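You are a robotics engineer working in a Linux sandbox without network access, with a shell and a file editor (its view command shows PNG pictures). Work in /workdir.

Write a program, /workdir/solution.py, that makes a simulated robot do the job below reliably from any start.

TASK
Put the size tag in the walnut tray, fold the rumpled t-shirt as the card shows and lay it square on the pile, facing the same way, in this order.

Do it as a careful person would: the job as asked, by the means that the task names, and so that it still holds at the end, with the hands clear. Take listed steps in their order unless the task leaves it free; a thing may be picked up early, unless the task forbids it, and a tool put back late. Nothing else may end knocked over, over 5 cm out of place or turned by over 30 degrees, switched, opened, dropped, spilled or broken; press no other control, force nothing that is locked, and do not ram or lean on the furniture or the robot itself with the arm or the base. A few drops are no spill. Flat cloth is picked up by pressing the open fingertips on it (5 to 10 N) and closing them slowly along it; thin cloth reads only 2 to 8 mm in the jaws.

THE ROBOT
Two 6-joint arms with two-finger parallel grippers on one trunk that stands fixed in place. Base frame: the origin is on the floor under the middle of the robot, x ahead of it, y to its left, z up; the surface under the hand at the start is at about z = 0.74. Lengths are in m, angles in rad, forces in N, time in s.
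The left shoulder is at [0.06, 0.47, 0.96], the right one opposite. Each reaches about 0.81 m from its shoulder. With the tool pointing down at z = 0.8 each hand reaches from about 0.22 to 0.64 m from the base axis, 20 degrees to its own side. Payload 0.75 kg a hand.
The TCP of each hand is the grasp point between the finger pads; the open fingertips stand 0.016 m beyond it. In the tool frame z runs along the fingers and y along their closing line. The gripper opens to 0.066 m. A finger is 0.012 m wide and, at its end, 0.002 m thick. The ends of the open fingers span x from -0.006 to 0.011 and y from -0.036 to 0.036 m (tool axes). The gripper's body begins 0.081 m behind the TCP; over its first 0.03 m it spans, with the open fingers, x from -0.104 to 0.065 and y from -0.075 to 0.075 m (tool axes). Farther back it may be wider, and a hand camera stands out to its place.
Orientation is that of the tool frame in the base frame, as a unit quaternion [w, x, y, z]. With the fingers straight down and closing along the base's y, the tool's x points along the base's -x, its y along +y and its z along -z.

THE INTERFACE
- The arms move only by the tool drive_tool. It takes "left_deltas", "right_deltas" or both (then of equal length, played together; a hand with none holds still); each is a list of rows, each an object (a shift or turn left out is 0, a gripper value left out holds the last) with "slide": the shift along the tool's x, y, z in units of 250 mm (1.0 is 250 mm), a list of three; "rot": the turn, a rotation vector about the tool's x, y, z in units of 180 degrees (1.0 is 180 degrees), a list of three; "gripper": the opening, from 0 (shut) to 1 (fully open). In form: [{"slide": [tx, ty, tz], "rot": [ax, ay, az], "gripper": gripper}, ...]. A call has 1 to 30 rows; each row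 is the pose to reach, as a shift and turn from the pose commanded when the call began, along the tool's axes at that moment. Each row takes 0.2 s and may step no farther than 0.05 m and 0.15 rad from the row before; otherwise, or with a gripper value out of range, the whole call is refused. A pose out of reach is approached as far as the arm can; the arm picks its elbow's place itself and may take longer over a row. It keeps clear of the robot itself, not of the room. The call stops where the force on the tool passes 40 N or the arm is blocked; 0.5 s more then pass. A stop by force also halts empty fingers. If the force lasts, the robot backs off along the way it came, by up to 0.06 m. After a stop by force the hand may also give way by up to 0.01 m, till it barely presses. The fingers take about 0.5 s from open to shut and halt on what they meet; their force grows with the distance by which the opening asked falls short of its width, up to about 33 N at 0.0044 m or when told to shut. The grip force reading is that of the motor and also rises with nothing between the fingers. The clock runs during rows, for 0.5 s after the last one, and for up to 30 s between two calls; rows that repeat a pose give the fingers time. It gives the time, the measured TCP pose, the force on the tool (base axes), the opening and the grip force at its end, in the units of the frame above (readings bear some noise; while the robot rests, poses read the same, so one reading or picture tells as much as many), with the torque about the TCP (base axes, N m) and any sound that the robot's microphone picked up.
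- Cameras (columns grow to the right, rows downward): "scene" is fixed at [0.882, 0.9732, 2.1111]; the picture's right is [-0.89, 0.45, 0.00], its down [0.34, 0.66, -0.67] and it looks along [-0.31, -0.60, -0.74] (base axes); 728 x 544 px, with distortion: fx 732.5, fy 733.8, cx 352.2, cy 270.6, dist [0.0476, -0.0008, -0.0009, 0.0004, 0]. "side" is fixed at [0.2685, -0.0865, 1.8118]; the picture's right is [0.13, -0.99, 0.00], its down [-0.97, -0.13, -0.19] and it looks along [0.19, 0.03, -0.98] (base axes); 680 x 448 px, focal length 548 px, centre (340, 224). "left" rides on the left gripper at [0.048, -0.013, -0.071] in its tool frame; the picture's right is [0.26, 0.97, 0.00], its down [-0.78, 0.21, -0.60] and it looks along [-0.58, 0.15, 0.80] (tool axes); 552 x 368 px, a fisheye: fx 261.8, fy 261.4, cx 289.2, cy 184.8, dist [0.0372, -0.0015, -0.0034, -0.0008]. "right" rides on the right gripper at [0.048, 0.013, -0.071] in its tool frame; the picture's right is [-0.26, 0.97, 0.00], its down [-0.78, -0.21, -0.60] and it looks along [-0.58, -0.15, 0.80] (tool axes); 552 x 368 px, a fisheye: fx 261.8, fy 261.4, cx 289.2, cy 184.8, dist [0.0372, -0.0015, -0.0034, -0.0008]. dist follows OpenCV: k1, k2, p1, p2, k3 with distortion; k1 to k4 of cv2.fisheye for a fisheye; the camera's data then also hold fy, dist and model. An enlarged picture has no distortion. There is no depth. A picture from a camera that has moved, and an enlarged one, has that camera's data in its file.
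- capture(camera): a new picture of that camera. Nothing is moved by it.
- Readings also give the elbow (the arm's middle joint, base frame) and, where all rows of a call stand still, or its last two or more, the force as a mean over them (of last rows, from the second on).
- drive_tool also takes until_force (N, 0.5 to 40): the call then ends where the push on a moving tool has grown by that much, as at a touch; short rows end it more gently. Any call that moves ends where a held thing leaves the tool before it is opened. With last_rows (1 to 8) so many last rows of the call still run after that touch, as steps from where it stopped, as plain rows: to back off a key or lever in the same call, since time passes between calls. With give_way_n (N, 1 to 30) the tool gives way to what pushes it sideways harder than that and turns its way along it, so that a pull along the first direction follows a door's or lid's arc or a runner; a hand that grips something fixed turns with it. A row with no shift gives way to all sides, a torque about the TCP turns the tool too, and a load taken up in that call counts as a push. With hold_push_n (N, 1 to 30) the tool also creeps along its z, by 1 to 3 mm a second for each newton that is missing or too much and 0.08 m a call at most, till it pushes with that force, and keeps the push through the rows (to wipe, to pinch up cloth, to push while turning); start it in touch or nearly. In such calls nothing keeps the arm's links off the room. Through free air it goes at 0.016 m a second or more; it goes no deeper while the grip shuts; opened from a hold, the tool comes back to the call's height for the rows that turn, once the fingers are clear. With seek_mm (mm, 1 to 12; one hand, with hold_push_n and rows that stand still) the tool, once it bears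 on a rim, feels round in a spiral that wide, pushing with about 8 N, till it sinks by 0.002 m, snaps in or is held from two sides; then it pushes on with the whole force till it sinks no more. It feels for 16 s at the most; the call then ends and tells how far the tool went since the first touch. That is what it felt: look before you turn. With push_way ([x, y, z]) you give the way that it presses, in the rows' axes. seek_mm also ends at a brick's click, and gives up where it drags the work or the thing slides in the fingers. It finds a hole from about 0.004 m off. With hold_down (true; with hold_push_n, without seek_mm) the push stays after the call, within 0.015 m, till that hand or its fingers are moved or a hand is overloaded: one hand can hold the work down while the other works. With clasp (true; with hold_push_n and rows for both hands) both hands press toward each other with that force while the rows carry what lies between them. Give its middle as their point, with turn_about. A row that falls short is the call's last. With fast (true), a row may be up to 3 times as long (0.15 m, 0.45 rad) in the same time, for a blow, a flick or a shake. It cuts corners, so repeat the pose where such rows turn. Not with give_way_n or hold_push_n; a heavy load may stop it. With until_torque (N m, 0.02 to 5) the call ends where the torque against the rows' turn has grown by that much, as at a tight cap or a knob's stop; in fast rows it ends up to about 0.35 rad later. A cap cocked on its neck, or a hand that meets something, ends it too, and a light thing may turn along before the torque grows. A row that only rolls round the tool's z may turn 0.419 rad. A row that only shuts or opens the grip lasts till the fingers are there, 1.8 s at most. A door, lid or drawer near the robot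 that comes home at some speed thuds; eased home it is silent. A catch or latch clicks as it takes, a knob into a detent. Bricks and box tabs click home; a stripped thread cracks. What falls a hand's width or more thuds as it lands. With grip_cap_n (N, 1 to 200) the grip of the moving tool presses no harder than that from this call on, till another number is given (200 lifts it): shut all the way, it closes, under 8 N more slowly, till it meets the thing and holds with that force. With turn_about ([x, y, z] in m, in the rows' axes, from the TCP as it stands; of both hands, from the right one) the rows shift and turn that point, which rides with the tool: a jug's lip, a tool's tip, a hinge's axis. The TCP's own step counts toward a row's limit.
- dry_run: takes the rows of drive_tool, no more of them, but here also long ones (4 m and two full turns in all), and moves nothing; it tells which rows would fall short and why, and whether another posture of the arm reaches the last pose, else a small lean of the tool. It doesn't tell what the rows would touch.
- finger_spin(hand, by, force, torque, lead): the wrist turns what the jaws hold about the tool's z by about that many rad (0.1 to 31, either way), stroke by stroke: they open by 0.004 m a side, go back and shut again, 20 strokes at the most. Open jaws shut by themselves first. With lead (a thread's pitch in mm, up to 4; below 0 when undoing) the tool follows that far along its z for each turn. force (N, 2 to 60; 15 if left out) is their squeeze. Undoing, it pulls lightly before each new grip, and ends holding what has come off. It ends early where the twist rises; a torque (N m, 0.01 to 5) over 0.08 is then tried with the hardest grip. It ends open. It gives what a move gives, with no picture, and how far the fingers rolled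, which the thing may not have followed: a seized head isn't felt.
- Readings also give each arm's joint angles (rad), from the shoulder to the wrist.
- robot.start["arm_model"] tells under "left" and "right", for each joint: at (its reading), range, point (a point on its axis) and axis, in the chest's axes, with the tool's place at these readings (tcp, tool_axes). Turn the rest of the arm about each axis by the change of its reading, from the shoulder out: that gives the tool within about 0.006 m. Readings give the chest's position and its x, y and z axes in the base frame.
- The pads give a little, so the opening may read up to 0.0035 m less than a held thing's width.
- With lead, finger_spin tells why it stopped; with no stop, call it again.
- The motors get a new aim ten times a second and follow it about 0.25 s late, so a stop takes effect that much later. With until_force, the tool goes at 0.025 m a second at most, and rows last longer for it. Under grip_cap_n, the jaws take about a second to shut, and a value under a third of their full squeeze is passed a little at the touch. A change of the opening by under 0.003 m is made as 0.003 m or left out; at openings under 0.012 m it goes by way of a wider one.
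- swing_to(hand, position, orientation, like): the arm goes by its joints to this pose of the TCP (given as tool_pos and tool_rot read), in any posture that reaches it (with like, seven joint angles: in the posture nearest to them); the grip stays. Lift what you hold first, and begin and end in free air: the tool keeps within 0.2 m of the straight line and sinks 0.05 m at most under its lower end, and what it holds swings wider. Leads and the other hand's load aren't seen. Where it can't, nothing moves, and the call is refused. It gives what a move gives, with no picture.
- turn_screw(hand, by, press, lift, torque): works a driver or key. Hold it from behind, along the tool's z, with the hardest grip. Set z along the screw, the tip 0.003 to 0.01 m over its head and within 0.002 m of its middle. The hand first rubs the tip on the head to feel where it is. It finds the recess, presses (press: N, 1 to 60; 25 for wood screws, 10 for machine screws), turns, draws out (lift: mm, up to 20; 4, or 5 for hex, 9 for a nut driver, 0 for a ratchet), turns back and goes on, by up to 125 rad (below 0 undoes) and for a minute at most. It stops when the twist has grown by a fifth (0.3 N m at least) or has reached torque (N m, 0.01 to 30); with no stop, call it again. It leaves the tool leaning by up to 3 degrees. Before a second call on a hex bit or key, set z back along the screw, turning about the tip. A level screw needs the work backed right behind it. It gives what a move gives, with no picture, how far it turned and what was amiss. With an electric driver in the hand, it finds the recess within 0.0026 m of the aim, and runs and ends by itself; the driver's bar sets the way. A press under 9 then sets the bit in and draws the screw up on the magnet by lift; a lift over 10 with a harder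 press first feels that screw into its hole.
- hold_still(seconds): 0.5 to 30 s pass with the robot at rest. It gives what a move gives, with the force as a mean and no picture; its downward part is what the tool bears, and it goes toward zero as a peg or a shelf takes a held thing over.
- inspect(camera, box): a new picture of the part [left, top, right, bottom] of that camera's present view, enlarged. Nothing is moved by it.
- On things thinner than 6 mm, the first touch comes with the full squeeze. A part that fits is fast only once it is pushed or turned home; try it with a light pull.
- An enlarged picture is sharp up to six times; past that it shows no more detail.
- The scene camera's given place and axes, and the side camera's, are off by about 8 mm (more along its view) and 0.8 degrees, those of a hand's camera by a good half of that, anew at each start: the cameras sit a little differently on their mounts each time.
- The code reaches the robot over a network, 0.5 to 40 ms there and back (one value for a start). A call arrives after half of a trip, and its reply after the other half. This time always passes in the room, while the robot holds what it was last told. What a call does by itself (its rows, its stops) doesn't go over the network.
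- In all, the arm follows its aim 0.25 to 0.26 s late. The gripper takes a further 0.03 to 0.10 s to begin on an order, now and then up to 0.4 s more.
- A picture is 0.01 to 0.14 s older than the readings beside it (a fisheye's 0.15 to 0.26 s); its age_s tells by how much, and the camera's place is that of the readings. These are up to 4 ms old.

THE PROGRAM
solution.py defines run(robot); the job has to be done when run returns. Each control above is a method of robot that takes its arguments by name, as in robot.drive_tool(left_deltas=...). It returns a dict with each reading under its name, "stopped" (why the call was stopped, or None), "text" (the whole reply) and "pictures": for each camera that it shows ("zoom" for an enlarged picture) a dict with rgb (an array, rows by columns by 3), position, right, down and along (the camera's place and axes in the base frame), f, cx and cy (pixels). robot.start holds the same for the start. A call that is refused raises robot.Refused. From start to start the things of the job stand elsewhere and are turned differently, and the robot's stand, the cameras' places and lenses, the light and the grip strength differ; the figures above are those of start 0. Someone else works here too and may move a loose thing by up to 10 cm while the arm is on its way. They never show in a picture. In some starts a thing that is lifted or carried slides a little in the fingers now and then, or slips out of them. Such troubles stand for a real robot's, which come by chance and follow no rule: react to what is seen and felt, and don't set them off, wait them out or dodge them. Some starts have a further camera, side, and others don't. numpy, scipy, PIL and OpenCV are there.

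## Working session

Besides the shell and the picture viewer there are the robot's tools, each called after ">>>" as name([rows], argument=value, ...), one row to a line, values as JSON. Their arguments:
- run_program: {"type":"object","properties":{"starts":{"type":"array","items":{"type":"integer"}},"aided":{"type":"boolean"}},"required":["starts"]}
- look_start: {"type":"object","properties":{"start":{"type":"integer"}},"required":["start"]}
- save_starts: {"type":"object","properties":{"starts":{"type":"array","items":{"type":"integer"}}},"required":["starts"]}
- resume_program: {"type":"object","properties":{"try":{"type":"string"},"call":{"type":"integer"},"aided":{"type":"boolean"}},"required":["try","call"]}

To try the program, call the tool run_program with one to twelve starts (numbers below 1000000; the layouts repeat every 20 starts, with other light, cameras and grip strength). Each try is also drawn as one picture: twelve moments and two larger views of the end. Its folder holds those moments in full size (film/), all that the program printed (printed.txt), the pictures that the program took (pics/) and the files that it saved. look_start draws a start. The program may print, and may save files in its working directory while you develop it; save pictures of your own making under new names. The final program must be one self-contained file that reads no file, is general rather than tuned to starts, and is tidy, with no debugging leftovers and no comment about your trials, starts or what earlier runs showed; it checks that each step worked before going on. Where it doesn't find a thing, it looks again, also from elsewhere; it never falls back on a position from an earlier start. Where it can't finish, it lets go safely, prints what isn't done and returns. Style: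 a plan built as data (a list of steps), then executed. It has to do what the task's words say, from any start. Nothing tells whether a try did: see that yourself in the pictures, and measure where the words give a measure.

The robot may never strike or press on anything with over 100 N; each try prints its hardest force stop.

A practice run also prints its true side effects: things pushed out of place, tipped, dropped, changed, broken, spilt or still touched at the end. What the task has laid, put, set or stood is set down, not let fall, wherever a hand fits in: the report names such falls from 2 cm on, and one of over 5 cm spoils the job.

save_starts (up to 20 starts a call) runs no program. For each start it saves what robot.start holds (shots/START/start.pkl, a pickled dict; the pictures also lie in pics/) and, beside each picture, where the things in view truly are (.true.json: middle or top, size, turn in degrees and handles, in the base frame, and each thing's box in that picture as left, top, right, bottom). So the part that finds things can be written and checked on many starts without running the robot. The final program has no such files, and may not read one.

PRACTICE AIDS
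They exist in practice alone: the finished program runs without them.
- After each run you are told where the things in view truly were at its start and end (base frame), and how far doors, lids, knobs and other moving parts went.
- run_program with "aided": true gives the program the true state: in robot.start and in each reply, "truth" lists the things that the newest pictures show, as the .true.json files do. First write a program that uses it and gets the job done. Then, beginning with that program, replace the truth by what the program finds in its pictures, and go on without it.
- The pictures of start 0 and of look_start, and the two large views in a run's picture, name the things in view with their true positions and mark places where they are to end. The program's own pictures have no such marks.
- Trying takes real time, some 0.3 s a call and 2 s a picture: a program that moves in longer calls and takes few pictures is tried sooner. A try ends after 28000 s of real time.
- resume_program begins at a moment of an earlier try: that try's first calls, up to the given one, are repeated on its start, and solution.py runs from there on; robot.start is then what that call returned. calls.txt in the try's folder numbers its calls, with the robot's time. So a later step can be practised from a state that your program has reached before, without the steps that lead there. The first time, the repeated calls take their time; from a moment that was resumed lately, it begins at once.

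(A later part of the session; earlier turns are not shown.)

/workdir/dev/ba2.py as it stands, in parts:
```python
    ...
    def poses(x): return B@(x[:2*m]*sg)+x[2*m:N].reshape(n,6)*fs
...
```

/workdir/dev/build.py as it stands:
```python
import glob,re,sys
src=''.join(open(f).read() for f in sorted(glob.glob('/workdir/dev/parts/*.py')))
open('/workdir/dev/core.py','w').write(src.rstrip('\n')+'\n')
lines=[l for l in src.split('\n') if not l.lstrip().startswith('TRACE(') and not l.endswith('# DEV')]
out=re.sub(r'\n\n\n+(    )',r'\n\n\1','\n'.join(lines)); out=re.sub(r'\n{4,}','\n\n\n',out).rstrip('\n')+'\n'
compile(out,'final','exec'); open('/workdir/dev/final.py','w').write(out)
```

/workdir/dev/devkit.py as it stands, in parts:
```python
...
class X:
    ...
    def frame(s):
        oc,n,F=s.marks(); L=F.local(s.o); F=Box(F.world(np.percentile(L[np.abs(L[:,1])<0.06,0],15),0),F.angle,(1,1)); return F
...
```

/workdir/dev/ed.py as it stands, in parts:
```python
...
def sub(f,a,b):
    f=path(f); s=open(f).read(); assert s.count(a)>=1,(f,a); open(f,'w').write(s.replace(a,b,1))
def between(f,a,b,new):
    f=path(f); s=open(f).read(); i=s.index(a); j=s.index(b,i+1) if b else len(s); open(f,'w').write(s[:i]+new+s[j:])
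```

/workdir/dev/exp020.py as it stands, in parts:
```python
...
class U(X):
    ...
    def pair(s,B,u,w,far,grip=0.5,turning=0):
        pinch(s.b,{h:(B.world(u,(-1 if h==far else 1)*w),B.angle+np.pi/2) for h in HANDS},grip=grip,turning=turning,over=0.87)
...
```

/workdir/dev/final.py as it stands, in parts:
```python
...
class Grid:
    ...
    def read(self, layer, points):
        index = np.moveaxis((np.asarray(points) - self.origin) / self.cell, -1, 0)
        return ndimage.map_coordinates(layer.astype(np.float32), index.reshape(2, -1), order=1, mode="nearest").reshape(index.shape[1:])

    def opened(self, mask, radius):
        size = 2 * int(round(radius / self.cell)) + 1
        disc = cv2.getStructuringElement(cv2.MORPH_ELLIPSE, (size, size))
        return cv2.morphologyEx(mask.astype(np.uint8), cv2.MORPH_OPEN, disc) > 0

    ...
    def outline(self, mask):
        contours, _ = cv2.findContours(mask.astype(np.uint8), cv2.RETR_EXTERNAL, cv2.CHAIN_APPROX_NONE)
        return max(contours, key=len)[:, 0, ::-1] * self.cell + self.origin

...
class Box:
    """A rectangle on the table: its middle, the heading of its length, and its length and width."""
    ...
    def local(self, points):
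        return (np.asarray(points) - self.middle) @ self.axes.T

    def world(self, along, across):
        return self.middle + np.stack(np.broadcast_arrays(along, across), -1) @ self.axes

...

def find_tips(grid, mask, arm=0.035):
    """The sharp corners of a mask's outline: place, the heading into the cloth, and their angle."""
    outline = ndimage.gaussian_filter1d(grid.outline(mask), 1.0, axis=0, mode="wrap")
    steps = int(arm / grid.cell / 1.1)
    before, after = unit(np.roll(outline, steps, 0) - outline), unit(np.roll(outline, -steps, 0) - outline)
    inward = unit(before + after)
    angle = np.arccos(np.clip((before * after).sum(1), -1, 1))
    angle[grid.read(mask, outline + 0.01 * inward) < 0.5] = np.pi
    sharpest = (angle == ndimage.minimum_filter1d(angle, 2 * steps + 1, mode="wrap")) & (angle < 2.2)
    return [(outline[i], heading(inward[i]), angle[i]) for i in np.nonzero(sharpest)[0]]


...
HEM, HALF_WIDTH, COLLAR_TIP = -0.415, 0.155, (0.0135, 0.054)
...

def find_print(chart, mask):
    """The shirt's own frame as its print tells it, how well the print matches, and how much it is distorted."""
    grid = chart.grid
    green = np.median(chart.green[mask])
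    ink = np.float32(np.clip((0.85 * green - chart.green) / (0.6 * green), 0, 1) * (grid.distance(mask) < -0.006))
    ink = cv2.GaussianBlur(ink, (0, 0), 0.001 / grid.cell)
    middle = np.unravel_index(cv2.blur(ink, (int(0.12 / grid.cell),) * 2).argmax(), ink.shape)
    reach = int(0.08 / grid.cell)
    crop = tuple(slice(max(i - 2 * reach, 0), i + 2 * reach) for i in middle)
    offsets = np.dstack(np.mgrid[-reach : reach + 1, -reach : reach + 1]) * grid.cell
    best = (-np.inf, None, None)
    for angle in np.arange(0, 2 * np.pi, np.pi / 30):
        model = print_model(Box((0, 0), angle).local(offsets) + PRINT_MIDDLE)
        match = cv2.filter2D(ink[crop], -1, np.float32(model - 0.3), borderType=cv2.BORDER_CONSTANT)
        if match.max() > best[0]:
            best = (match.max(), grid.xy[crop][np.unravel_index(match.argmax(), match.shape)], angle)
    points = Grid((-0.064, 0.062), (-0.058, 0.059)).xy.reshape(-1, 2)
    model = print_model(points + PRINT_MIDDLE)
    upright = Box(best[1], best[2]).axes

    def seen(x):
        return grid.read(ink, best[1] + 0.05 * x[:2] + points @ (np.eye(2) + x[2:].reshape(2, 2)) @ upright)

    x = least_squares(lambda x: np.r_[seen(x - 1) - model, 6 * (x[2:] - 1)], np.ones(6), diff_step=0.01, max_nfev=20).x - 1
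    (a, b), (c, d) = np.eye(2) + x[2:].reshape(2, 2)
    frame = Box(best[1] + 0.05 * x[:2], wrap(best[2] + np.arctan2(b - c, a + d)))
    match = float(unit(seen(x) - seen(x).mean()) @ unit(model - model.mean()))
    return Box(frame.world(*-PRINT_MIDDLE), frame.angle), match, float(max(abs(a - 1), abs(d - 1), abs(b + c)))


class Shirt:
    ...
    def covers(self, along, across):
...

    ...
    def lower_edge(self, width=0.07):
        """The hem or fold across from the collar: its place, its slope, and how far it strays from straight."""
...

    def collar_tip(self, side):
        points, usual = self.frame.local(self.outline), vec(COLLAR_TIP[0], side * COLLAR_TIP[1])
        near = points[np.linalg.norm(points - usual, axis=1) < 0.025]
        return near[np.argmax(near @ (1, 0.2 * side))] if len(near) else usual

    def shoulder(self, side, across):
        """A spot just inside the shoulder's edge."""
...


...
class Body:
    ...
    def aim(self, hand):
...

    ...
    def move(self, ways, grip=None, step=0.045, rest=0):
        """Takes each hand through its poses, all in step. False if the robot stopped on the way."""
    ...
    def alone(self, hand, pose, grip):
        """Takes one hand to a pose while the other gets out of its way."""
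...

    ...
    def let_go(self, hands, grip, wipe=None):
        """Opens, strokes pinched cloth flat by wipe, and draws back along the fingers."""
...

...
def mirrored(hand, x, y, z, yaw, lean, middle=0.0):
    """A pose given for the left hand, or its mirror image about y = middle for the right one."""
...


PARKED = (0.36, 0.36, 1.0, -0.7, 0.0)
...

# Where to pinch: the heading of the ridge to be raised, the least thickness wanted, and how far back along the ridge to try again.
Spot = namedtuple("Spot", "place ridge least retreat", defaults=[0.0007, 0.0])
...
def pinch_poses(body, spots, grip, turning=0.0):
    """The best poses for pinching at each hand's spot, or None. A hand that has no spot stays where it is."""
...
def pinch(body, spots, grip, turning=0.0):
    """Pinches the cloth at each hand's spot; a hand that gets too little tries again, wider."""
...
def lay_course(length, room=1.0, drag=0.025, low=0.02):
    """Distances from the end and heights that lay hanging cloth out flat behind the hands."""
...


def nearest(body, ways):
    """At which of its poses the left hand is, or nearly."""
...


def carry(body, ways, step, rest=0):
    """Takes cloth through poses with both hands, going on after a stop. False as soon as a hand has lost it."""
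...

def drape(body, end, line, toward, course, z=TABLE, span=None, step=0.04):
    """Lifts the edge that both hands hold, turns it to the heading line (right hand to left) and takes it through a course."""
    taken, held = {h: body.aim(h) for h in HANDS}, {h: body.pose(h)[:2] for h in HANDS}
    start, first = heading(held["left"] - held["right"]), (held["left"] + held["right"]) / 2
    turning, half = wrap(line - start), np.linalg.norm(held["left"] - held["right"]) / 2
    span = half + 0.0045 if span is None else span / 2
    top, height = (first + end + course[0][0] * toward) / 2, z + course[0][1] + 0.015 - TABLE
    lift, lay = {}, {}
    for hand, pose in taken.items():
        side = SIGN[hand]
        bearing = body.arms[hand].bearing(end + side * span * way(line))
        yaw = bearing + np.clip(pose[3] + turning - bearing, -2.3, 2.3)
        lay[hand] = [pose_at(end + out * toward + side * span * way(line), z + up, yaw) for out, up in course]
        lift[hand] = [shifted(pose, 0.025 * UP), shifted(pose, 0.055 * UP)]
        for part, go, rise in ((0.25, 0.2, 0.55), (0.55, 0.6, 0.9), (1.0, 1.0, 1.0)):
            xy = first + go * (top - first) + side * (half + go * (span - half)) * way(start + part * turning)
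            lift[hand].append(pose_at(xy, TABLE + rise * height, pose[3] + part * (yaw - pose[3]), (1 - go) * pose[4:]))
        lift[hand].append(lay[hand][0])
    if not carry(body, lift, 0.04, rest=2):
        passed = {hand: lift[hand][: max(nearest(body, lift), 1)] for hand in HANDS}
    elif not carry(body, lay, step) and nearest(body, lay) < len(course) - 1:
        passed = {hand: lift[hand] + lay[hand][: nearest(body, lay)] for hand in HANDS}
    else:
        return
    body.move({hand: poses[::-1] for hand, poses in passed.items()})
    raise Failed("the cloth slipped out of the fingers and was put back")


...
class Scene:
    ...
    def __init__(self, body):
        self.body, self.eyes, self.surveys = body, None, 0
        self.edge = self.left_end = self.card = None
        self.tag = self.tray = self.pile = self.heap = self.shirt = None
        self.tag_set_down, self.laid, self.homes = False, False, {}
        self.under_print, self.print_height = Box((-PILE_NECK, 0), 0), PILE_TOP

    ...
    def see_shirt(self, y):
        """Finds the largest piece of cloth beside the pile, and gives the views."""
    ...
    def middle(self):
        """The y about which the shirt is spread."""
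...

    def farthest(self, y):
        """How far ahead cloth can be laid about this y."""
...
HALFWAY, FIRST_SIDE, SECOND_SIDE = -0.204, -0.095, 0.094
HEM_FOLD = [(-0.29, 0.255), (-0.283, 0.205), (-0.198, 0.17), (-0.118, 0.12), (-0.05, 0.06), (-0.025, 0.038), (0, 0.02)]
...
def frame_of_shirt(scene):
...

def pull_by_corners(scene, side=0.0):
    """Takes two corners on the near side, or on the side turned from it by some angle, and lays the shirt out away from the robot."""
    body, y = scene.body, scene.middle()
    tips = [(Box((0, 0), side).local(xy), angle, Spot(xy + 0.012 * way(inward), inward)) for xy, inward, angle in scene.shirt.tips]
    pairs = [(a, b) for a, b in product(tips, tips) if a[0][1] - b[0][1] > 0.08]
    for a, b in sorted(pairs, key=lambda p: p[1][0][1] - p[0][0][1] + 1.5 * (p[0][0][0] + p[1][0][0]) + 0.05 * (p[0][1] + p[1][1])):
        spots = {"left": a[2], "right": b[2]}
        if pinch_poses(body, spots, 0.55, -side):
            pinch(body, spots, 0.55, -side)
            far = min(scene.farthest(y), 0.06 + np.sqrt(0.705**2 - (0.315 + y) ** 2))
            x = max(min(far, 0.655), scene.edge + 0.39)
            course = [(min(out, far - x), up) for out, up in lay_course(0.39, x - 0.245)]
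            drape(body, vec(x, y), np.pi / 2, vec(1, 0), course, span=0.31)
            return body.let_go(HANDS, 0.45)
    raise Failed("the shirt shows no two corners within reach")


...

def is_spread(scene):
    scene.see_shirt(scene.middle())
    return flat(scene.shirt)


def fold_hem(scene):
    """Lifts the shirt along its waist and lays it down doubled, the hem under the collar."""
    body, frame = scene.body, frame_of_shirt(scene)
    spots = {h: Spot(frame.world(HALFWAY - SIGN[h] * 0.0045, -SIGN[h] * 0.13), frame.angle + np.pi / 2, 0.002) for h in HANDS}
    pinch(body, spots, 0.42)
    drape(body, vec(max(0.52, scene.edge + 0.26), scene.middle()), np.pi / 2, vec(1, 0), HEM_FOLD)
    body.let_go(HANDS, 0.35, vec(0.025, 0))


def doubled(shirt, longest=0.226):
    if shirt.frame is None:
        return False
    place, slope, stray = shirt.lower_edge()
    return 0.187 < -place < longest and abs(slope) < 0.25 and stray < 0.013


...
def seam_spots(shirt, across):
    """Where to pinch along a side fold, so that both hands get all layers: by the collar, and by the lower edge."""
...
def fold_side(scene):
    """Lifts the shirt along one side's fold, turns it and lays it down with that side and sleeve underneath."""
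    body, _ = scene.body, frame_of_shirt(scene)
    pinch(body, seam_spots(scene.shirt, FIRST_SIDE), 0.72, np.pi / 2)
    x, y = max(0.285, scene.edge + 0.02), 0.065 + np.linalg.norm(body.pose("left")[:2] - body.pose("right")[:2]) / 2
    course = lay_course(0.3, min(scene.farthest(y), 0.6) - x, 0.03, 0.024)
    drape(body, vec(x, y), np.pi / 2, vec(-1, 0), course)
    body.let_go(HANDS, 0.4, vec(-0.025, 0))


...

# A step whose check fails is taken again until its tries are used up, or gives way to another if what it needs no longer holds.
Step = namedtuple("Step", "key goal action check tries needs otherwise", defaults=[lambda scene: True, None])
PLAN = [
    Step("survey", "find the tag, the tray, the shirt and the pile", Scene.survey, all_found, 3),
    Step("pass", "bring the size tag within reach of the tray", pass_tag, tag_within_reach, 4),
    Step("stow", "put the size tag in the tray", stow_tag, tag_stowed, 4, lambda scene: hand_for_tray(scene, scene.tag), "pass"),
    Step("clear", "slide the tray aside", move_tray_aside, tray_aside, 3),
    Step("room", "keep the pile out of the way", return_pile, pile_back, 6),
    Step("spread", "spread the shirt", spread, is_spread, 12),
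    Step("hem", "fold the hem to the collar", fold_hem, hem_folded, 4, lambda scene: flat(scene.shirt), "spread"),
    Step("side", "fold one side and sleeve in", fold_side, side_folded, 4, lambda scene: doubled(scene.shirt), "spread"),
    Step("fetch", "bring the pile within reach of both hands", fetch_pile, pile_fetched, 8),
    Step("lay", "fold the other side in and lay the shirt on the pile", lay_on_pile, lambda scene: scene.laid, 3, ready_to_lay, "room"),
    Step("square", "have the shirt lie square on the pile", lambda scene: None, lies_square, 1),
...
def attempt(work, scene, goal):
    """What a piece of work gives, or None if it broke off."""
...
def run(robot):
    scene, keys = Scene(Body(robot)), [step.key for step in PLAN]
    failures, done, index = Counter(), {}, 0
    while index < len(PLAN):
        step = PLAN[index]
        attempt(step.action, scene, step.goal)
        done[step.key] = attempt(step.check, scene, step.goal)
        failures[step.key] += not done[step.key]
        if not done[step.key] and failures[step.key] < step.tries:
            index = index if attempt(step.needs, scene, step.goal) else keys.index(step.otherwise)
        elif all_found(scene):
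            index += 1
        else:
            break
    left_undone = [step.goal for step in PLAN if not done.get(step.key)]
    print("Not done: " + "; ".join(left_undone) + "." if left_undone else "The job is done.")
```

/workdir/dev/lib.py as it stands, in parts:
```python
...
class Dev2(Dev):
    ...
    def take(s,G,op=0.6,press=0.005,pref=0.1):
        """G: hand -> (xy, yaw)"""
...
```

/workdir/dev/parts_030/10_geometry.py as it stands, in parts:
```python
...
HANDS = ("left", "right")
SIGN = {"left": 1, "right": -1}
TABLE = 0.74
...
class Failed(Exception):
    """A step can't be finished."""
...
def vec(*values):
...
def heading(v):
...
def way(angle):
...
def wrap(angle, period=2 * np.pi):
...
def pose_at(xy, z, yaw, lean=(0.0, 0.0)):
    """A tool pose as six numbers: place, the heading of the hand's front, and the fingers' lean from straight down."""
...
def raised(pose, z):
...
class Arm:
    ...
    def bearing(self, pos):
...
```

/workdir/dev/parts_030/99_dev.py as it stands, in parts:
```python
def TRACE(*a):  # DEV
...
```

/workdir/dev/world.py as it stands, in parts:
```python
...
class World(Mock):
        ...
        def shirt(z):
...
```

View /workdir/v/a.png

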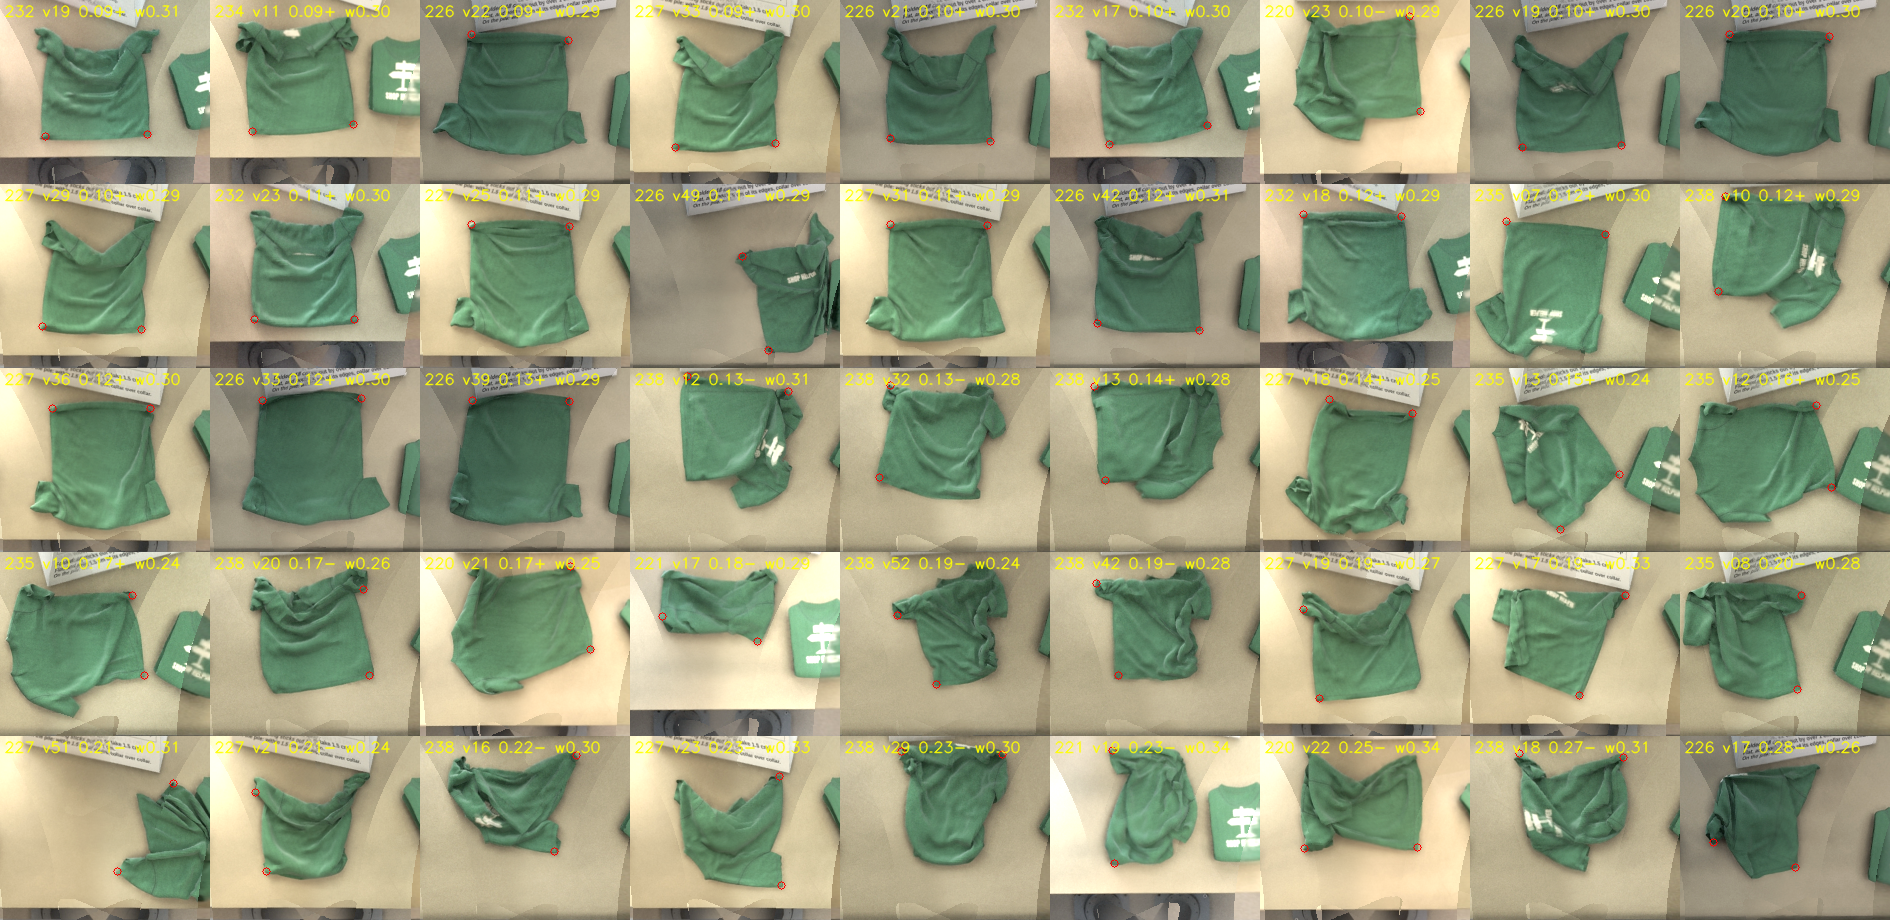

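```bash
cd /workdir/dev; cat ed.py; head -22 parts/10_geometry.py; python3 - <<'EOF'
from ed import *
sub('36','find_print(chart, mask)\n        self.frame','find_print(chart, ~self.grid.opened(~mask, 0.014))\n        self.frame')
sub('36','''    def collar_tip(self, side):''','''    def hem_tips(self):
        """The corners of a square end of the shirt's width, left and right as seen from outside it; or None."""
        along, across = np.mgrid[-0.03:0.15:0.005, -0.21:0.211:0.005]
        square = (along > 0) & (np.abs(across) < HALF_WIDTH)

        def misfit(pair):
            left, right = (tip.place for tip in pair)
            end = Box((left + right) / 2, heading(left - right) - np.pi / 2)
            return np.abs(self.grid.read(self.mask, end.world(along, across)) - square).sum() / square.sum()

        pairs = [(a, b) for a, b in permutations(self.tips, 2) if 0.22 < np.linalg.norm(a.place - b.place) < 0.35]
        return min((pair for pair in pairs if misfit(pair) < 0.175), key=misfit, default=None)

    def collar_tip(self, side):''')
sub('35','''def find_tips(grid, mask, arm=0.035):
    """The sharp corners of a mask's outline: place, the heading into the cloth, and their angle."""''','''Tip = namedtuple("Tip", "place inward angle")


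def find_tips(grid, mask, arm=0.035):
    """The sharp corners of a mask's outline: place, the heading into the cloth, and their angle."""''')
sub('35','[(outline[i], heading(inward[i]), angle[i])','[Tip(outline[i], heading(inward[i]), angle[i])')
sub('10','import product','import permutations, product')
between('70','def pull_by_corners(scene','def is_spread(scene):','''# How to take the shirt for spreading it: how far it is then turned, and whether it is laid away from the robot (1) or towards it (-1).
Hold = namedtuple("Hold", "spots grip turning toward span")


def spot_at(tip):
    return Spot(tip.place + 0.012 * way(tip.inward), tip.inward)


def by_corners(left, right, turning, toward):
    return Hold({"left": spot_at(left), "right": spot_at(right)}, 0.55, turning, toward, 2 * HALF_WIDTH)


def corner_holds(shirt, side=0.0):
    """Holds by two corners on the near side, or on the side turned from it by some angle; the best first."""
    tips = [(*Box((0, 0), side).local(tip.place), tip) for tip in shirt.tips]
    pairs = [(1.5 * (x + u) - (y - v) + 0.05 * (a.angle + b.angle), a, b) for (x, y, a), (u, v, b) in permutations(tips, 2) if y - v > 0.08]
    return [by_corners(a, b, -side, 1) for _, a, b in sorted(pairs, key=lambda pair: pair[0])]


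def shoulder_holds(shirt):
    """The hold by the shoulders, where they can be told: the shirt hangs out and stays face up."""
    with suppress(Failed):
        if shirt.frame:
            toward = -1 if abs(wrap(shirt.frame.angle - np.pi)) < 1.9 else 1
            across = 0.11 if shirt.lower_edge()[0] < -0.28 else 0.072
            spots = {hand: Spot(shirt.shoulder(toward * SIGN[hand], across), shirt.frame.angle + np.pi / 2) for hand in HANDS}
            span = max(np.linalg.norm(spots["left"].place - spots["right"].place) + 0.008, 2 * across)
            return [Hold(spots, 0.45, wrap(heading(vec(toward, 0)) - shirt.frame.angle), toward, span)]
    return []


def hem_holds(scene):
    """The hold by the hem, which turns the shirt over unless its print shows. If that keeps failing, it wasn't the hem."""
    tips = scene.shirt.hem_tips()
    if tips is None:
        return []
    scene.hem_pulls += 1
    if scene.hem_pulls % 4 == 0:
        return corner_holds(scene.shirt, scene.hem_pulls / 4 % 2 * np.pi - np.pi / 2)
    turning, toward = wrap(np.pi / 2 - heading(tips[0].place - tips[1].place)), -1 if scene.shirt.frame else 1
    return [by_corners(*tips, turning, toward) if abs(turning) < 1.9 else by_corners(*tips[::-1], wrap(turning + np.pi), -toward)]


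def lay_out(scene, hold):
    body, y = scene.body, scene.middle()
    pinch(body, hold.spots, hold.grip, hold.turning)
    if hold.toward > 0:
        far = min(scene.farthest(y), 0.06 + np.sqrt(0.705**2 - (0.315 + y) ** 2))
        x = max(min(far, 0.655), scene.edge + 0.39)
        course = [(min(out, far - x), up) for out, up in lay_course(0.39, x - 0.245)]
        drape(body, vec(x, y), np.pi / 2, vec(1, 0), course, span=hold.span)
        body.let_go(HANDS, 0.45)
    else:
        far = min(scene.farthest(y), 0.68)
        x = max(0.25, far - 0.39, scene.edge + 0.05)
        drape(body, vec(x, y), np.pi / 2, vec(-1, 0), lay_course(0.385, far - x), span=hold.span)
        body.let_go(HANDS, 0.35, vec(-0.025, 0))


def draw_in(scene):
    """Fetches a shirt that both hands can't get at with one of them."""
    body = scene.body
    body.move({hand: [mirrored(hand, *PARKED)] for hand in HANDS})
    for tip in sorted(scene.shirt.tips, key=lambda tip: np.linalg.norm(tip.place - HEAP_PLACE)):
        hand = "left" if tip.place[1] > 0 else "right"
        if pinch_poses(body, {hand: spot_at(tip)}, 0.55):
            pinch(body, {hand: spot_at(tip)}, 0.55)
            return heap_up(body, hand)
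    raise Failed("the shirt shows no corner within reach")


def spread(scene):
    """Lifts the shirt and lays it out, by the best hold that the hands can take."""
    scene.body.room.pop("heap", None)
    if scene.shirt is None:
        scene.see_shirt(np.clip(scene.heap[:, 1].mean(), -0.08, 0.08))
    scene.hem_pulls = 0 if scene.shirt.frame else scene.hem_pulls
    for hold in shoulder_holds(scene.shirt) + hem_holds(scene) + corner_holds(scene.shirt):
        if pinch_poses(scene.body, hold.spots, hold.grip, hold.turning):
            TRACE("corners", scene.hem_pulls, hold)
            return lay_out(scene, hold)
    draw_in(scene)


def flat(shirt):
    """Face up, the collar near or far. A hem that is tucked under, short of the waist, falls open when the waist is lifted."""
    if shirt.frame is None or abs(wrap(shirt.frame.angle, np.pi)) > 0.6:
        return False
    place, slope, _ = shirt.lower_edge()
    return shirt.covers(HALFWAY, vec(-0.135, 0.135)) and shirt.distortion < 0.25 and place + 0.13 * abs(slope) < -0.308


''')
between('70','    spots = {h: Spot(frame.world(HALFWAY','def doubled(','''    toward = -np.sign(np.cos(frame.angle))
    sides = {hand: -toward * SIGN[hand] for hand in HANDS}
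    pinch(body, {h: Spot(frame.world(HALFWAY + 0.0045 * s, 0.13 * s), frame.angle + np.pi / 2, 0.002) for h, s in sides.items()}, 0.42)
    x = max(0.52, scene.edge + 0.26) if toward > 0 else max(0.31, scene.edge + 0.04)
    drape(body, vec(x, scene.middle()), np.pi / 2, vec(toward, 0), HEM_FOLD)
    body.let_go(HANDS, 0.35, vec(0.025 * toward, 0))


''')
sub('70','''    body, _ = scene.body, frame_of_shirt(scene)
    pinch(body, seam_spots(scene.shirt, FIRST_SIDE), 0.72, np.pi / 2)''','''    body, frame = scene.body, frame_of_shirt(scene)
    pinch(body, seam_spots(scene.shirt, FIRST_SIDE), 0.72, wrap(-np.pi / 2 - frame.angle))''')
sub('55','self.body, self.eyes, self.surveys = body, None, 0','self.body, self.eyes, self.surveys, self.hem_pulls = body, None, 0, 0')
sub('50','''# Where to pinch: the heading''','''HEAP_PLACE = vec(0.42, 0.15)

# Where to pinch: the heading''')
sub('50','''def drape(body''','''def heap_up(body, hand):
    """Lifts what one hand holds clear of the pile, and lets it down on the free part of the table."""
    pose = raised(body.aim(hand), TABLE + 0.38)
    body.move({hand: [pose]})
    above = pose_at(HEAP_PLACE, pose[2], body.arms[hand].bearing(HEAP_PLACE))
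    body.alone(hand, above, None)
    body.move({hand: [raised(above, TABLE + 0.06)]}, step=0.03)
    body.let_go([hand], 0.55)


def drape(body''')
between('50','    if not carry(body, lift, 0.04, rest=2):','    raise Failed("the cloth slipped','''    lifted = carry(body, lift, 0.04, rest=2)
    if lifted and (carry(body, lay, step) or nearest(body, lay) == len(course) - 1):
        return
    if not lifted and body.pose("left")[2] < TABLE + 0.11:
        body.move({hand: poses[:1] for hand, poses in lift.items()})
    else:
        heap_up(body, max(HANDS, key=body.opening))
''')
sub('50','"the cloth slipped out of the fingers and was put back"','"the cloth slipped out of the fingers"')
sub('80','''# A step whose check fails is taken again until its tries are used up, or gives way to another if what it needs no longer holds.
Step = namedtuple("Step", "key goal action check tries needs otherwise", defaults=[lambda scene: True, None])''','''# A step whose check fails is taken again until its tries are used up. If what it needs no longer holds,
# the plan goes on from the first of the other steps named that has tries left.
Step = namedtuple("Step", "key goal action check tries needs otherwise", defaults=[lambda scene: True, ()])''')
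sub('80','scene.tag), "pass")','scene.tag), ("pass", "clear"))')
sub('80','flat(scene.shirt), "spread")','flat(scene.shirt), ("spread", "pile"))')
sub('80','doubled(scene.shirt), "spread")','doubled(scene.shirt), ("spread", "pile"))')
sub('80','ready_to_lay, "room")','ready_to_lay, ("room", "pile"))')
sub('80','is_spread, 12)','is_spread, 16)')
sub('80','''            index = index if attempt(step.needs, scene, step.goal) else keys.index(step.otherwise)''','''            if not attempt(step.needs, scene, step.goal):
                others = [keys.index(key) for key in step.otherwise]
                index = next((other for other in others if failures[keys[other]] < PLAN[other].tries), others[-1])''')
EOF
python3 build.py; grep -n "def wrap" -A3 final.py; sed -n '/^def run/,$p' final.py
```

```text
import glob
def path(f): return glob.glob(f'/workdir/dev/parts/{f}*')[0] if f[0].isdigit() else f
def sub(f,a,b):
    f=path(f); s=open(f).read(); assert s.count(a)>=1,(f,a); open(f,'w').write(s.replace(a,b,1))
def between(f,a,b,new):
    f=path(f); s=open(f).read(); i=s.index(a); j=s.index(b,i+1) if b else len(s); open(f,'w').write(s[:i]+new+s[j:])
"""Puts the size tag in the tray, folds the t-shirt as the card shows and lays it on the pile.

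The arms first calibrate themselves from their hand cameras. Every later step looks at the table
from above, acts on what it sees and checks the result.
"""
from collections import Counter, namedtuple
from contextlib import suppress
from itertools import combinations, product

import cv2
import numpy as np
from scipy import ndimage
from scipy.optimize import least_squares, minimize
from scipy.spatial.transform import Rotation

HANDS = ("left", "right")
SIGN = {"left": 1, "right": -1}
TABLE = 0.74
PILE_TOP, PILE_SIZE, PILE_NECK = TABLE + 0.042, (0.208, 0.18), 0.1
PACKET_TOP = PILE_TOP + 0.02
TRAY_FLOOR, TRAY_RIM, TRAY_SIZE = TABLE + 0.005, TABLE + 0.022, (0.13, 0.13)
TAG_HEIGHT, TAG_SIZE = 0.018, (0.09, 0.04)
54:def wrap(angle, period=2 * np.pi):
55-    return (angle + period / 2) % period - period / 2
56-
57-
def run(robot):
    scene, keys = Scene(Body(robot)), [step.key for step in PLAN]
    failures, done, index = Counter(), {}, 0
    while index < len(PLAN):
        step = PLAN[index]
        attempt(step.action, scene, step.goal)
        done[step.key] = attempt(step.check, scene, step.goal)
        failures[step.key] += not done[step.key]
        if not done[step.key] and failures[step.key] < step.tries:
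            index = index if attempt(step.needs, scene, step.goal) else keys.index(step.otherwise)
        elif all_found(scene):
            index += 1
        else:
            break
    left_undone = [step.goal for step in PLAN if not done.get(step.key)]
    print("Not done: " + "; ".join(left_undone) + "." if left_undone else "The job is done.")Traceback (most recent call last):
  File "<stdin>", line 24, in <module>
  File "/workdir/dev/ed.py", line 4, in sub
    f=path(f); s=open(f).read(); assert s.count(a)>=1,(f,a); open(f,'w').write(s.replace(a,b,1))
                                        ^^^^^^^^^^^^^
AssertionError: ('/workdir/dev/parts/10_geometry.py', 'import product')
```

```bash
cd /workdir/dev; python3 - <<'EOF'
from ed import *
sub('10','import combinations, product','import combinations, permutations, product')
between('70','def pull_by_corners(scene','def is_spread(scene):','''# How to take the shirt for spreading it: how far it is then turned, and whether it is laid away from the robot (1) or towards it (-1).
Hold = namedtuple("Hold", "spots grip turning toward span")


def spot_at(tip):
    return Spot(tip.place + 0.012 * way(tip.inward), tip.inward)


def by_corners(left, right, turning, toward):
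    return Hold({"left": spot_at(left), "right": spot_at(right)}, 0.55, turning, toward, 2 * HALF_WIDTH)


def corner_holds(shirt, side=0.0):
    """Holds by two corners on the near side, or on the side turned from it by some angle; the best first."""
    tips = [(*Box((0, 0), side).local(tip.place), tip) for tip in shirt.tips]
    pairs = [(1.5 * (x + u) - (y - v) + 0.05 * (a.angle + b.angle), a, b) for (x, y, a), (u, v, b) in permutations(tips, 2) if y - v > 0.08]
    return [by_corners(a, b, -side, 1) for _, a, b in sorted(pairs, key=lambda pair: pair[0])]


def shoulder_holds(shirt):
    """The hold by the shoulders, where they can be told: the shirt hangs out and stays face up."""
    with suppress(Failed):
        if shirt.frame:
            toward = -1 if abs(wrap(shirt.frame.angle - np.pi)) < 1.9 else 1
            across = 0.11 if shirt.lower_edge()[0] < -0.28 else 0.072
            spots = {hand: Spot(shirt.shoulder(toward * SIGN[hand], across), shirt.frame.angle + np.pi / 2) for hand in HANDS}
            span = max(np.linalg.norm(spots["left"].place - spots["right"].place) + 0.008, 2 * across)
            return [Hold(spots, 0.45, wrap(heading(vec(toward, 0)) - shirt.frame.angle), toward, span)]
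    return []


def hem_holds(scene):
    """The hold by the hem, which turns the shirt over unless its print shows. If that keeps failing, it wasn't the hem."""
    tips = scene.shirt.hem_tips()
    if tips is None:
        return []
    scene.hem_pulls += 1
    if scene.hem_pulls % 4 == 0:
        return corner_holds(scene.shirt, np.pi / 2 if scene.hem_pulls % 8 else -np.pi / 2)
    turning, toward = wrap(np.pi / 2 - heading(tips[0].place - tips[1].place)), -1 if scene.shirt.frame else 1
    return [by_corners(*tips, turning, toward) if abs(turning) < 1.9 else by_corners(*tips[::-1], wrap(turning + np.pi), -toward)]


def lay_out(scene, hold):
    body, y = scene.body, scene.middle()
    pinch(body, hold.spots, hold.grip, hold.turning)
    if hold.toward > 0:
        far = min(scene.farthest(y), 0.06 + np.sqrt(0.705**2 - (0.315 + y) ** 2))
        x = max(min(far, 0.655), scene.edge + 0.39)
        course = [(min(out, far - x), up) for out, up in lay_course(0.39, x - 0.245)]
        drape(body, vec(x, y), np.pi / 2, vec(1, 0), course, span=hold.span)
        body.let_go(HANDS, 0.45)
    else:
        far = min(scene.farthest(y), 0.68)
        x = max(0.25, far - 0.39, scene.edge + 0.05)
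        drape(body, vec(x, y), np.pi / 2, vec(-1, 0), lay_course(0.385, far - x), span=hold.span)
        body.let_go(HANDS, 0.35, vec(-0.025, 0))


def draw_in(scene):
    """Fetches a shirt that both hands can't get at with one of them."""
    body = scene.body
    body.move({hand: [mirrored(hand, *PARKED)] for hand in HANDS})
    for tip in sorted(scene.shirt.tips, key=lambda tip: np.linalg.norm(tip.place - HEAP_PLACE)):
        hand = "left" if tip.place[1] > 0 else "right"
        if pinch_poses(body, {hand: spot_at(tip)}, 0.55):
            pinch(body, {hand: spot_at(tip)}, 0.55)
            return heap_up(body, hand)
    raise Failed("the shirt shows no corner within reach")


def spread(scene):
    """Lifts the shirt and lays it out, by the best hold that the hands can take."""
    scene.body.room.pop("heap", None)
    if scene.shirt is None:
        scene.see_shirt(np.clip(scene.heap[:, 1].mean(), -0.08, 0.08))
    scene.hem_pulls = 0 if scene.shirt.frame else scene.hem_pulls
    for hold in shoulder_holds(scene.shirt) + hem_holds(scene) + corner_holds(scene.shirt):
        if pinch_poses(scene.body, hold.spots, hold.grip, hold.turning):
            TRACE("corners", scene.hem_pulls, hold)
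            return lay_out(scene, hold)
    draw_in(scene)


def flat(shirt):
    """Face up, the collar near or far. A hem that is tucked under, short of the waist, falls open when the waist is lifted."""
    if shirt.frame is None or abs(wrap(shirt.frame.angle, np.pi)) > 0.6:
        return False
    place, slope, _ = shirt.lower_edge()
    return shirt.covers(HALFWAY, vec(-0.135, 0.135)) and shirt.distortion < 0.25 and place + 0.13 * abs(slope) < -0.308


''')
between('70','    spots = {h: Spot(frame.world(HALFWAY','def doubled(','''    toward = -np.sign(np.cos(frame.angle))
    sides = {hand: -toward * SIGN[hand] for hand in HANDS}
    pinch(body, {h: Spot(frame.world(HALFWAY + 0.0045 * s, 0.13 * s), frame.angle + np.pi / 2, 0.002) for h, s in sides.items()}, 0.42)
    x = max(0.52, scene.edge + 0.26) if toward > 0 else max(0.31, scene.edge + 0.04)
    drape(body, vec(x, scene.middle()), np.pi / 2, vec(toward, 0), HEM_FOLD)
    body.let_go(HANDS, 0.35, vec(0.025 * toward, 0))


''')
sub('70','''    body, _ = scene.body, frame_of_shirt(scene)
    pinch(body, seam_spots(scene.shirt, FIRST_SIDE), 0.72, np.pi / 2)''','''    body, frame = scene.body, frame_of_shirt(scene)
    pinch(body, seam_spots(scene.shirt, FIRST_SIDE), 0.72, wrap(-np.pi / 2 - frame.angle))''')
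sub('55','self.body, self.eyes, self.surveys = body, None, 0','self.body, self.eyes, self.surveys, self.hem_pulls = body, None, 0, 0')
sub('50','''# Where to pinch: the heading''','''HEAP_PLACE = vec(0.42, 0.15)

# Where to pinch: the heading''')
sub('50','''def drape(body''','''def heap_up(body, hand):
    """Lifts what one hand holds clear of the pile, and lets it down on the free part of the table."""
    pose = raised(body.aim(hand), TABLE + 0.38)
    body.move({hand: [pose]})
    above = pose_at(HEAP_PLACE, pose[2], body.arms[hand].bearing(HEAP_PLACE))
    body.alone(hand, above, None)
    body.move({hand: [raised(above, TABLE + 0.06)]}, step=0.03)
    body.let_go([hand], 0.55)


def drape(body''')
between('50','    if not carry(body, lift, 0.04, rest=2):','    raise Failed("the cloth slipped','''    lifted = carry(body, lift, 0.04, rest=2)
    if lifted and (carry(body, lay, step) or nearest(body, lay) == len(course) - 1):
        return
    if not lifted and body.pose("left")[2] < TABLE + 0.11:
        body.move({hand: poses[:1] for hand, poses in lift.items()})
    else:
        heap_up(body, max(HANDS, key=body.opening))
''')
sub('50','"the cloth slipped out of the fingers and was put back"','"the cloth slipped out of the fingers"')
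sub('80','''# A step whose check fails is taken again until its tries are used up, or gives way to another if what it needs no longer holds.
Step = namedtuple("Step", "key goal action check tries needs otherwise", defaults=[lambda scene: True, None])''','''# A step whose check fails is taken again until its tries are used up. If what it needs no longer holds,
# the plan goes on from the first of the other steps named that has tries left.
Step = namedtuple("Step", "key goal action check tries needs otherwise", defaults=[lambda scene: True, ()])''')
sub('80','scene.tag), "pass")','scene.tag), ("pass", "clear"))')
sub('80','flat(scene.shirt), "spread")','flat(scene.shirt), ("spread", "pile"))')
sub('80','doubled(scene.shirt), "spread")','doubled(scene.shirt), ("spread", "pile"))')
sub('80','ready_to_lay, "room")','ready_to_lay, ("room", "pile"))')
sub('80','is_spread, 12)','is_spread, 16)')
sub('80','''            index = index if attempt(step.needs, scene, step.goal) else keys.index(step.otherwise)''','''            if not attempt(step.needs, scene, step.goal):
                others = [keys.index(key) for key in step.otherwise]
                index = next((other for other in others if failures[keys[other]] < PLAN[other].tries), others[-1])''')
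EOF
python3 build.py; grep -c "hem_tips" final.py; cat mock.py | head -60; grep -n "^survey" ../runs/030_start226/log.txt
```

```text
2
"""kinematic stand-in: replays a run's survey, then shows a drawn flat shirt; checks the row limits"""
import sys,os,pickle,runpy,numpy as np,cv2,types
sys.path.insert(0,'/workdir/dev')
import core as C
from scipy.spatial.transform import Rotation as Rot
class Refused(Exception): pass
class Mock:
    Refused=Refused
    def __init__(s,run,looks=None):
        s.V,s.T=pickle.load(open(f'/workdir/runs/{run}/cal.pkl','rb'))[:2]; s.k=0; s.t=0; s.looks=looks or []
        if 'shirt' not in s.T: s.T['shirt']=s.T['rumpled green t-shirt']
        s.pose={h:C.frame_of(C.mirrored(h,0.3,0.15,1.05,0,0)) for h in C.HANDS}; s.g={h:0.066 for h in C.HANDS}; s.start=s.state(); s.start['pictures']={}
        s.field={h:C.clear_field([v for v in s.V if v.hand==h]) for h in C.HANDS}; s.calls=0
    def state(s):
        d={'clock':round(s.t,1),'stopped':None,'text':''}
        for h in C.HANDS:
            p,R=s.pose[h]; p=p.copy(); p[2]=max(p[2]+0.005,0.757)
            d[h+'_tool_pos']=p; d[h+'_tool_rot']=np.roll(Rot.from_matrix(R).as_quat(),1); d[h+'_opening']=s.g[h]; d[h+'_force']=[0,0,0]; d[h+'_finger_force']=0; d[h+'_joint angles']=[0]*7
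        return d
    def drive_tool(s,**k):
        n=set(); s.calls+=1
        for h in C.HANDS:
            rows=k.get(h+'_deltas')
            if not rows: continue
            n.add(len(rows)); p0,R0=s.pose[h]; p,R=p0,R0
            for r in rows:
                q=p0+R0@np.array(r['slide'])*0.25; Q=R0@C.turn(np.array(r['rot'])*np.pi)
                if np.linalg.norm(q-p)>0.05 or np.linalg.norm(C.rotvec_of(R.T@Q))>0.15: raise Refused(f'step {h} {np.linalg.norm(q-p)} {np.linalg.norm(C.rotvec_of(R.T@Q))}')
                p,R=q,Q
                if 'gripper' in r: s.g[h]=max(0.003,r['gripper']*0.066)
            s.pose[h]=(p,R)
        assert len(n)==1 and max(n)<=30
        s.t+=0.5+0.2*max(n); return s.state()
    def inspect(s,**k): return {}
    def swing_to(s,**k): return s.state()
    def capture(s,camera):
        v=[v for v in s.V if v.hand==camera][min(s.k//2,len(s.V)//2-1)]; s.k+=1; T=dict(s.T); st=s.state(); p,R=st[camera+'_tool_pos'],s.pose[camera][1]; rgb=v.rgb
        if s.k<=len(s.V): p,R=v.arm.forward(v.joints)
        ax=v.mount_axes@R.T; pic=dict(rgb=rgb,position=p+R@v.mount_place,right=ax[0],down=ax[1],along=ax[2],f=v.focal[0],fy=v.focal[1],cx=v.centre[0],cy=v.centre[1],dist=v.lens[3::-1])
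        if s.k>len(s.V):
            w=C.View(camera,v.arm,pic,p,R); rgb=np.zeros_like(rgb); rgb[:]=(180,165,135)
            import inspect; name=[f.frame.f_locals.get('name') for f in inspect.stack(0) if f.function=='look']; name=name[0] if name else 'pass1'; N='N' in open('log.txt').read().split('edge')[1].split('\n')[1]
            half=np.array([(-.415,0),(-.415,.155),(-.17,.155),(-.175,.185),(-.09,.235),(-.025,.13),(-.003,.068),(.0135,.054),(0,0)]); xc=float(os.environ.get('XC',0.26)); F=C.Box((xc,0.0),np.pi,(1,1)); lo,hi=-1,1
            if name not in('pass1','shoulders'): half[:,0]=np.maximum(half[:,0],-0.215); F=C.Box((xc+0.02,0),np.pi,(1,1))
            if name=='side': lo=-0.1; F=C.Box((xc+0.1,0.0),-np.pi/2,(1,1))
            if name.startswith('z'): lo,hi=-0.0925,0.0925; F=C.Box((xc+0.24,-0.04),0,(1,1))
            P=np.r_[half,half[::-1]*[1,-1]]; P[:,1]=np.clip(P[:,1],lo,hi); P=F.world(*P.T); M=[[*F.middle,0.74]]*5
            def fill(P,col):
                P=np.vstack([np.linspace(a,b,12) for a,b in zip(P,np.roll(P,-1,0))]); cv2.fillPoly(rgb,[(8*w.pixels(np.c_[P,np.full(len(P),0.744)])).astype(np.int32)],col,shift=3)
            fill(P,(55,110,70))
            for a,b,c,d,_ in C.PRINT: fill(F.world(np.array([a,b,b,a]),np.array([c,c,d,d])),(230,225,200))
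            pic['rgb']=rgb
            T['shirt']=dict(T['shirt'],neck=M[4],own_corners=M[:4])
        return {'pictures':{camera:pic},'truth':list(T.values())}
if __name__=='__main__':
    d='/tmp/mock_start'+sys.argv[2]; os.makedirs(d,exist_ok=True); os.chdir(d); m=Mock(sys.argv[1])
    runpy.run_path('/workdir/solution.py')['run'](m); print('calls',m.calls,'t',m.t); print(open('log.txt').read()[-int(sys.argv[3]):])
4:survey 0.17700000000000005 0.6 Box([ 0.7636 -0.0627], 9.7, [0.2   0.433]) Box([ 0.3785 -0.3617], -6.5, [0.208 0.178]) Box([0.405 0.281], -89.5, [0.128 0.126]) Box([ 0.3572 -0.3556], 87.5, [0.09 0.04])
```

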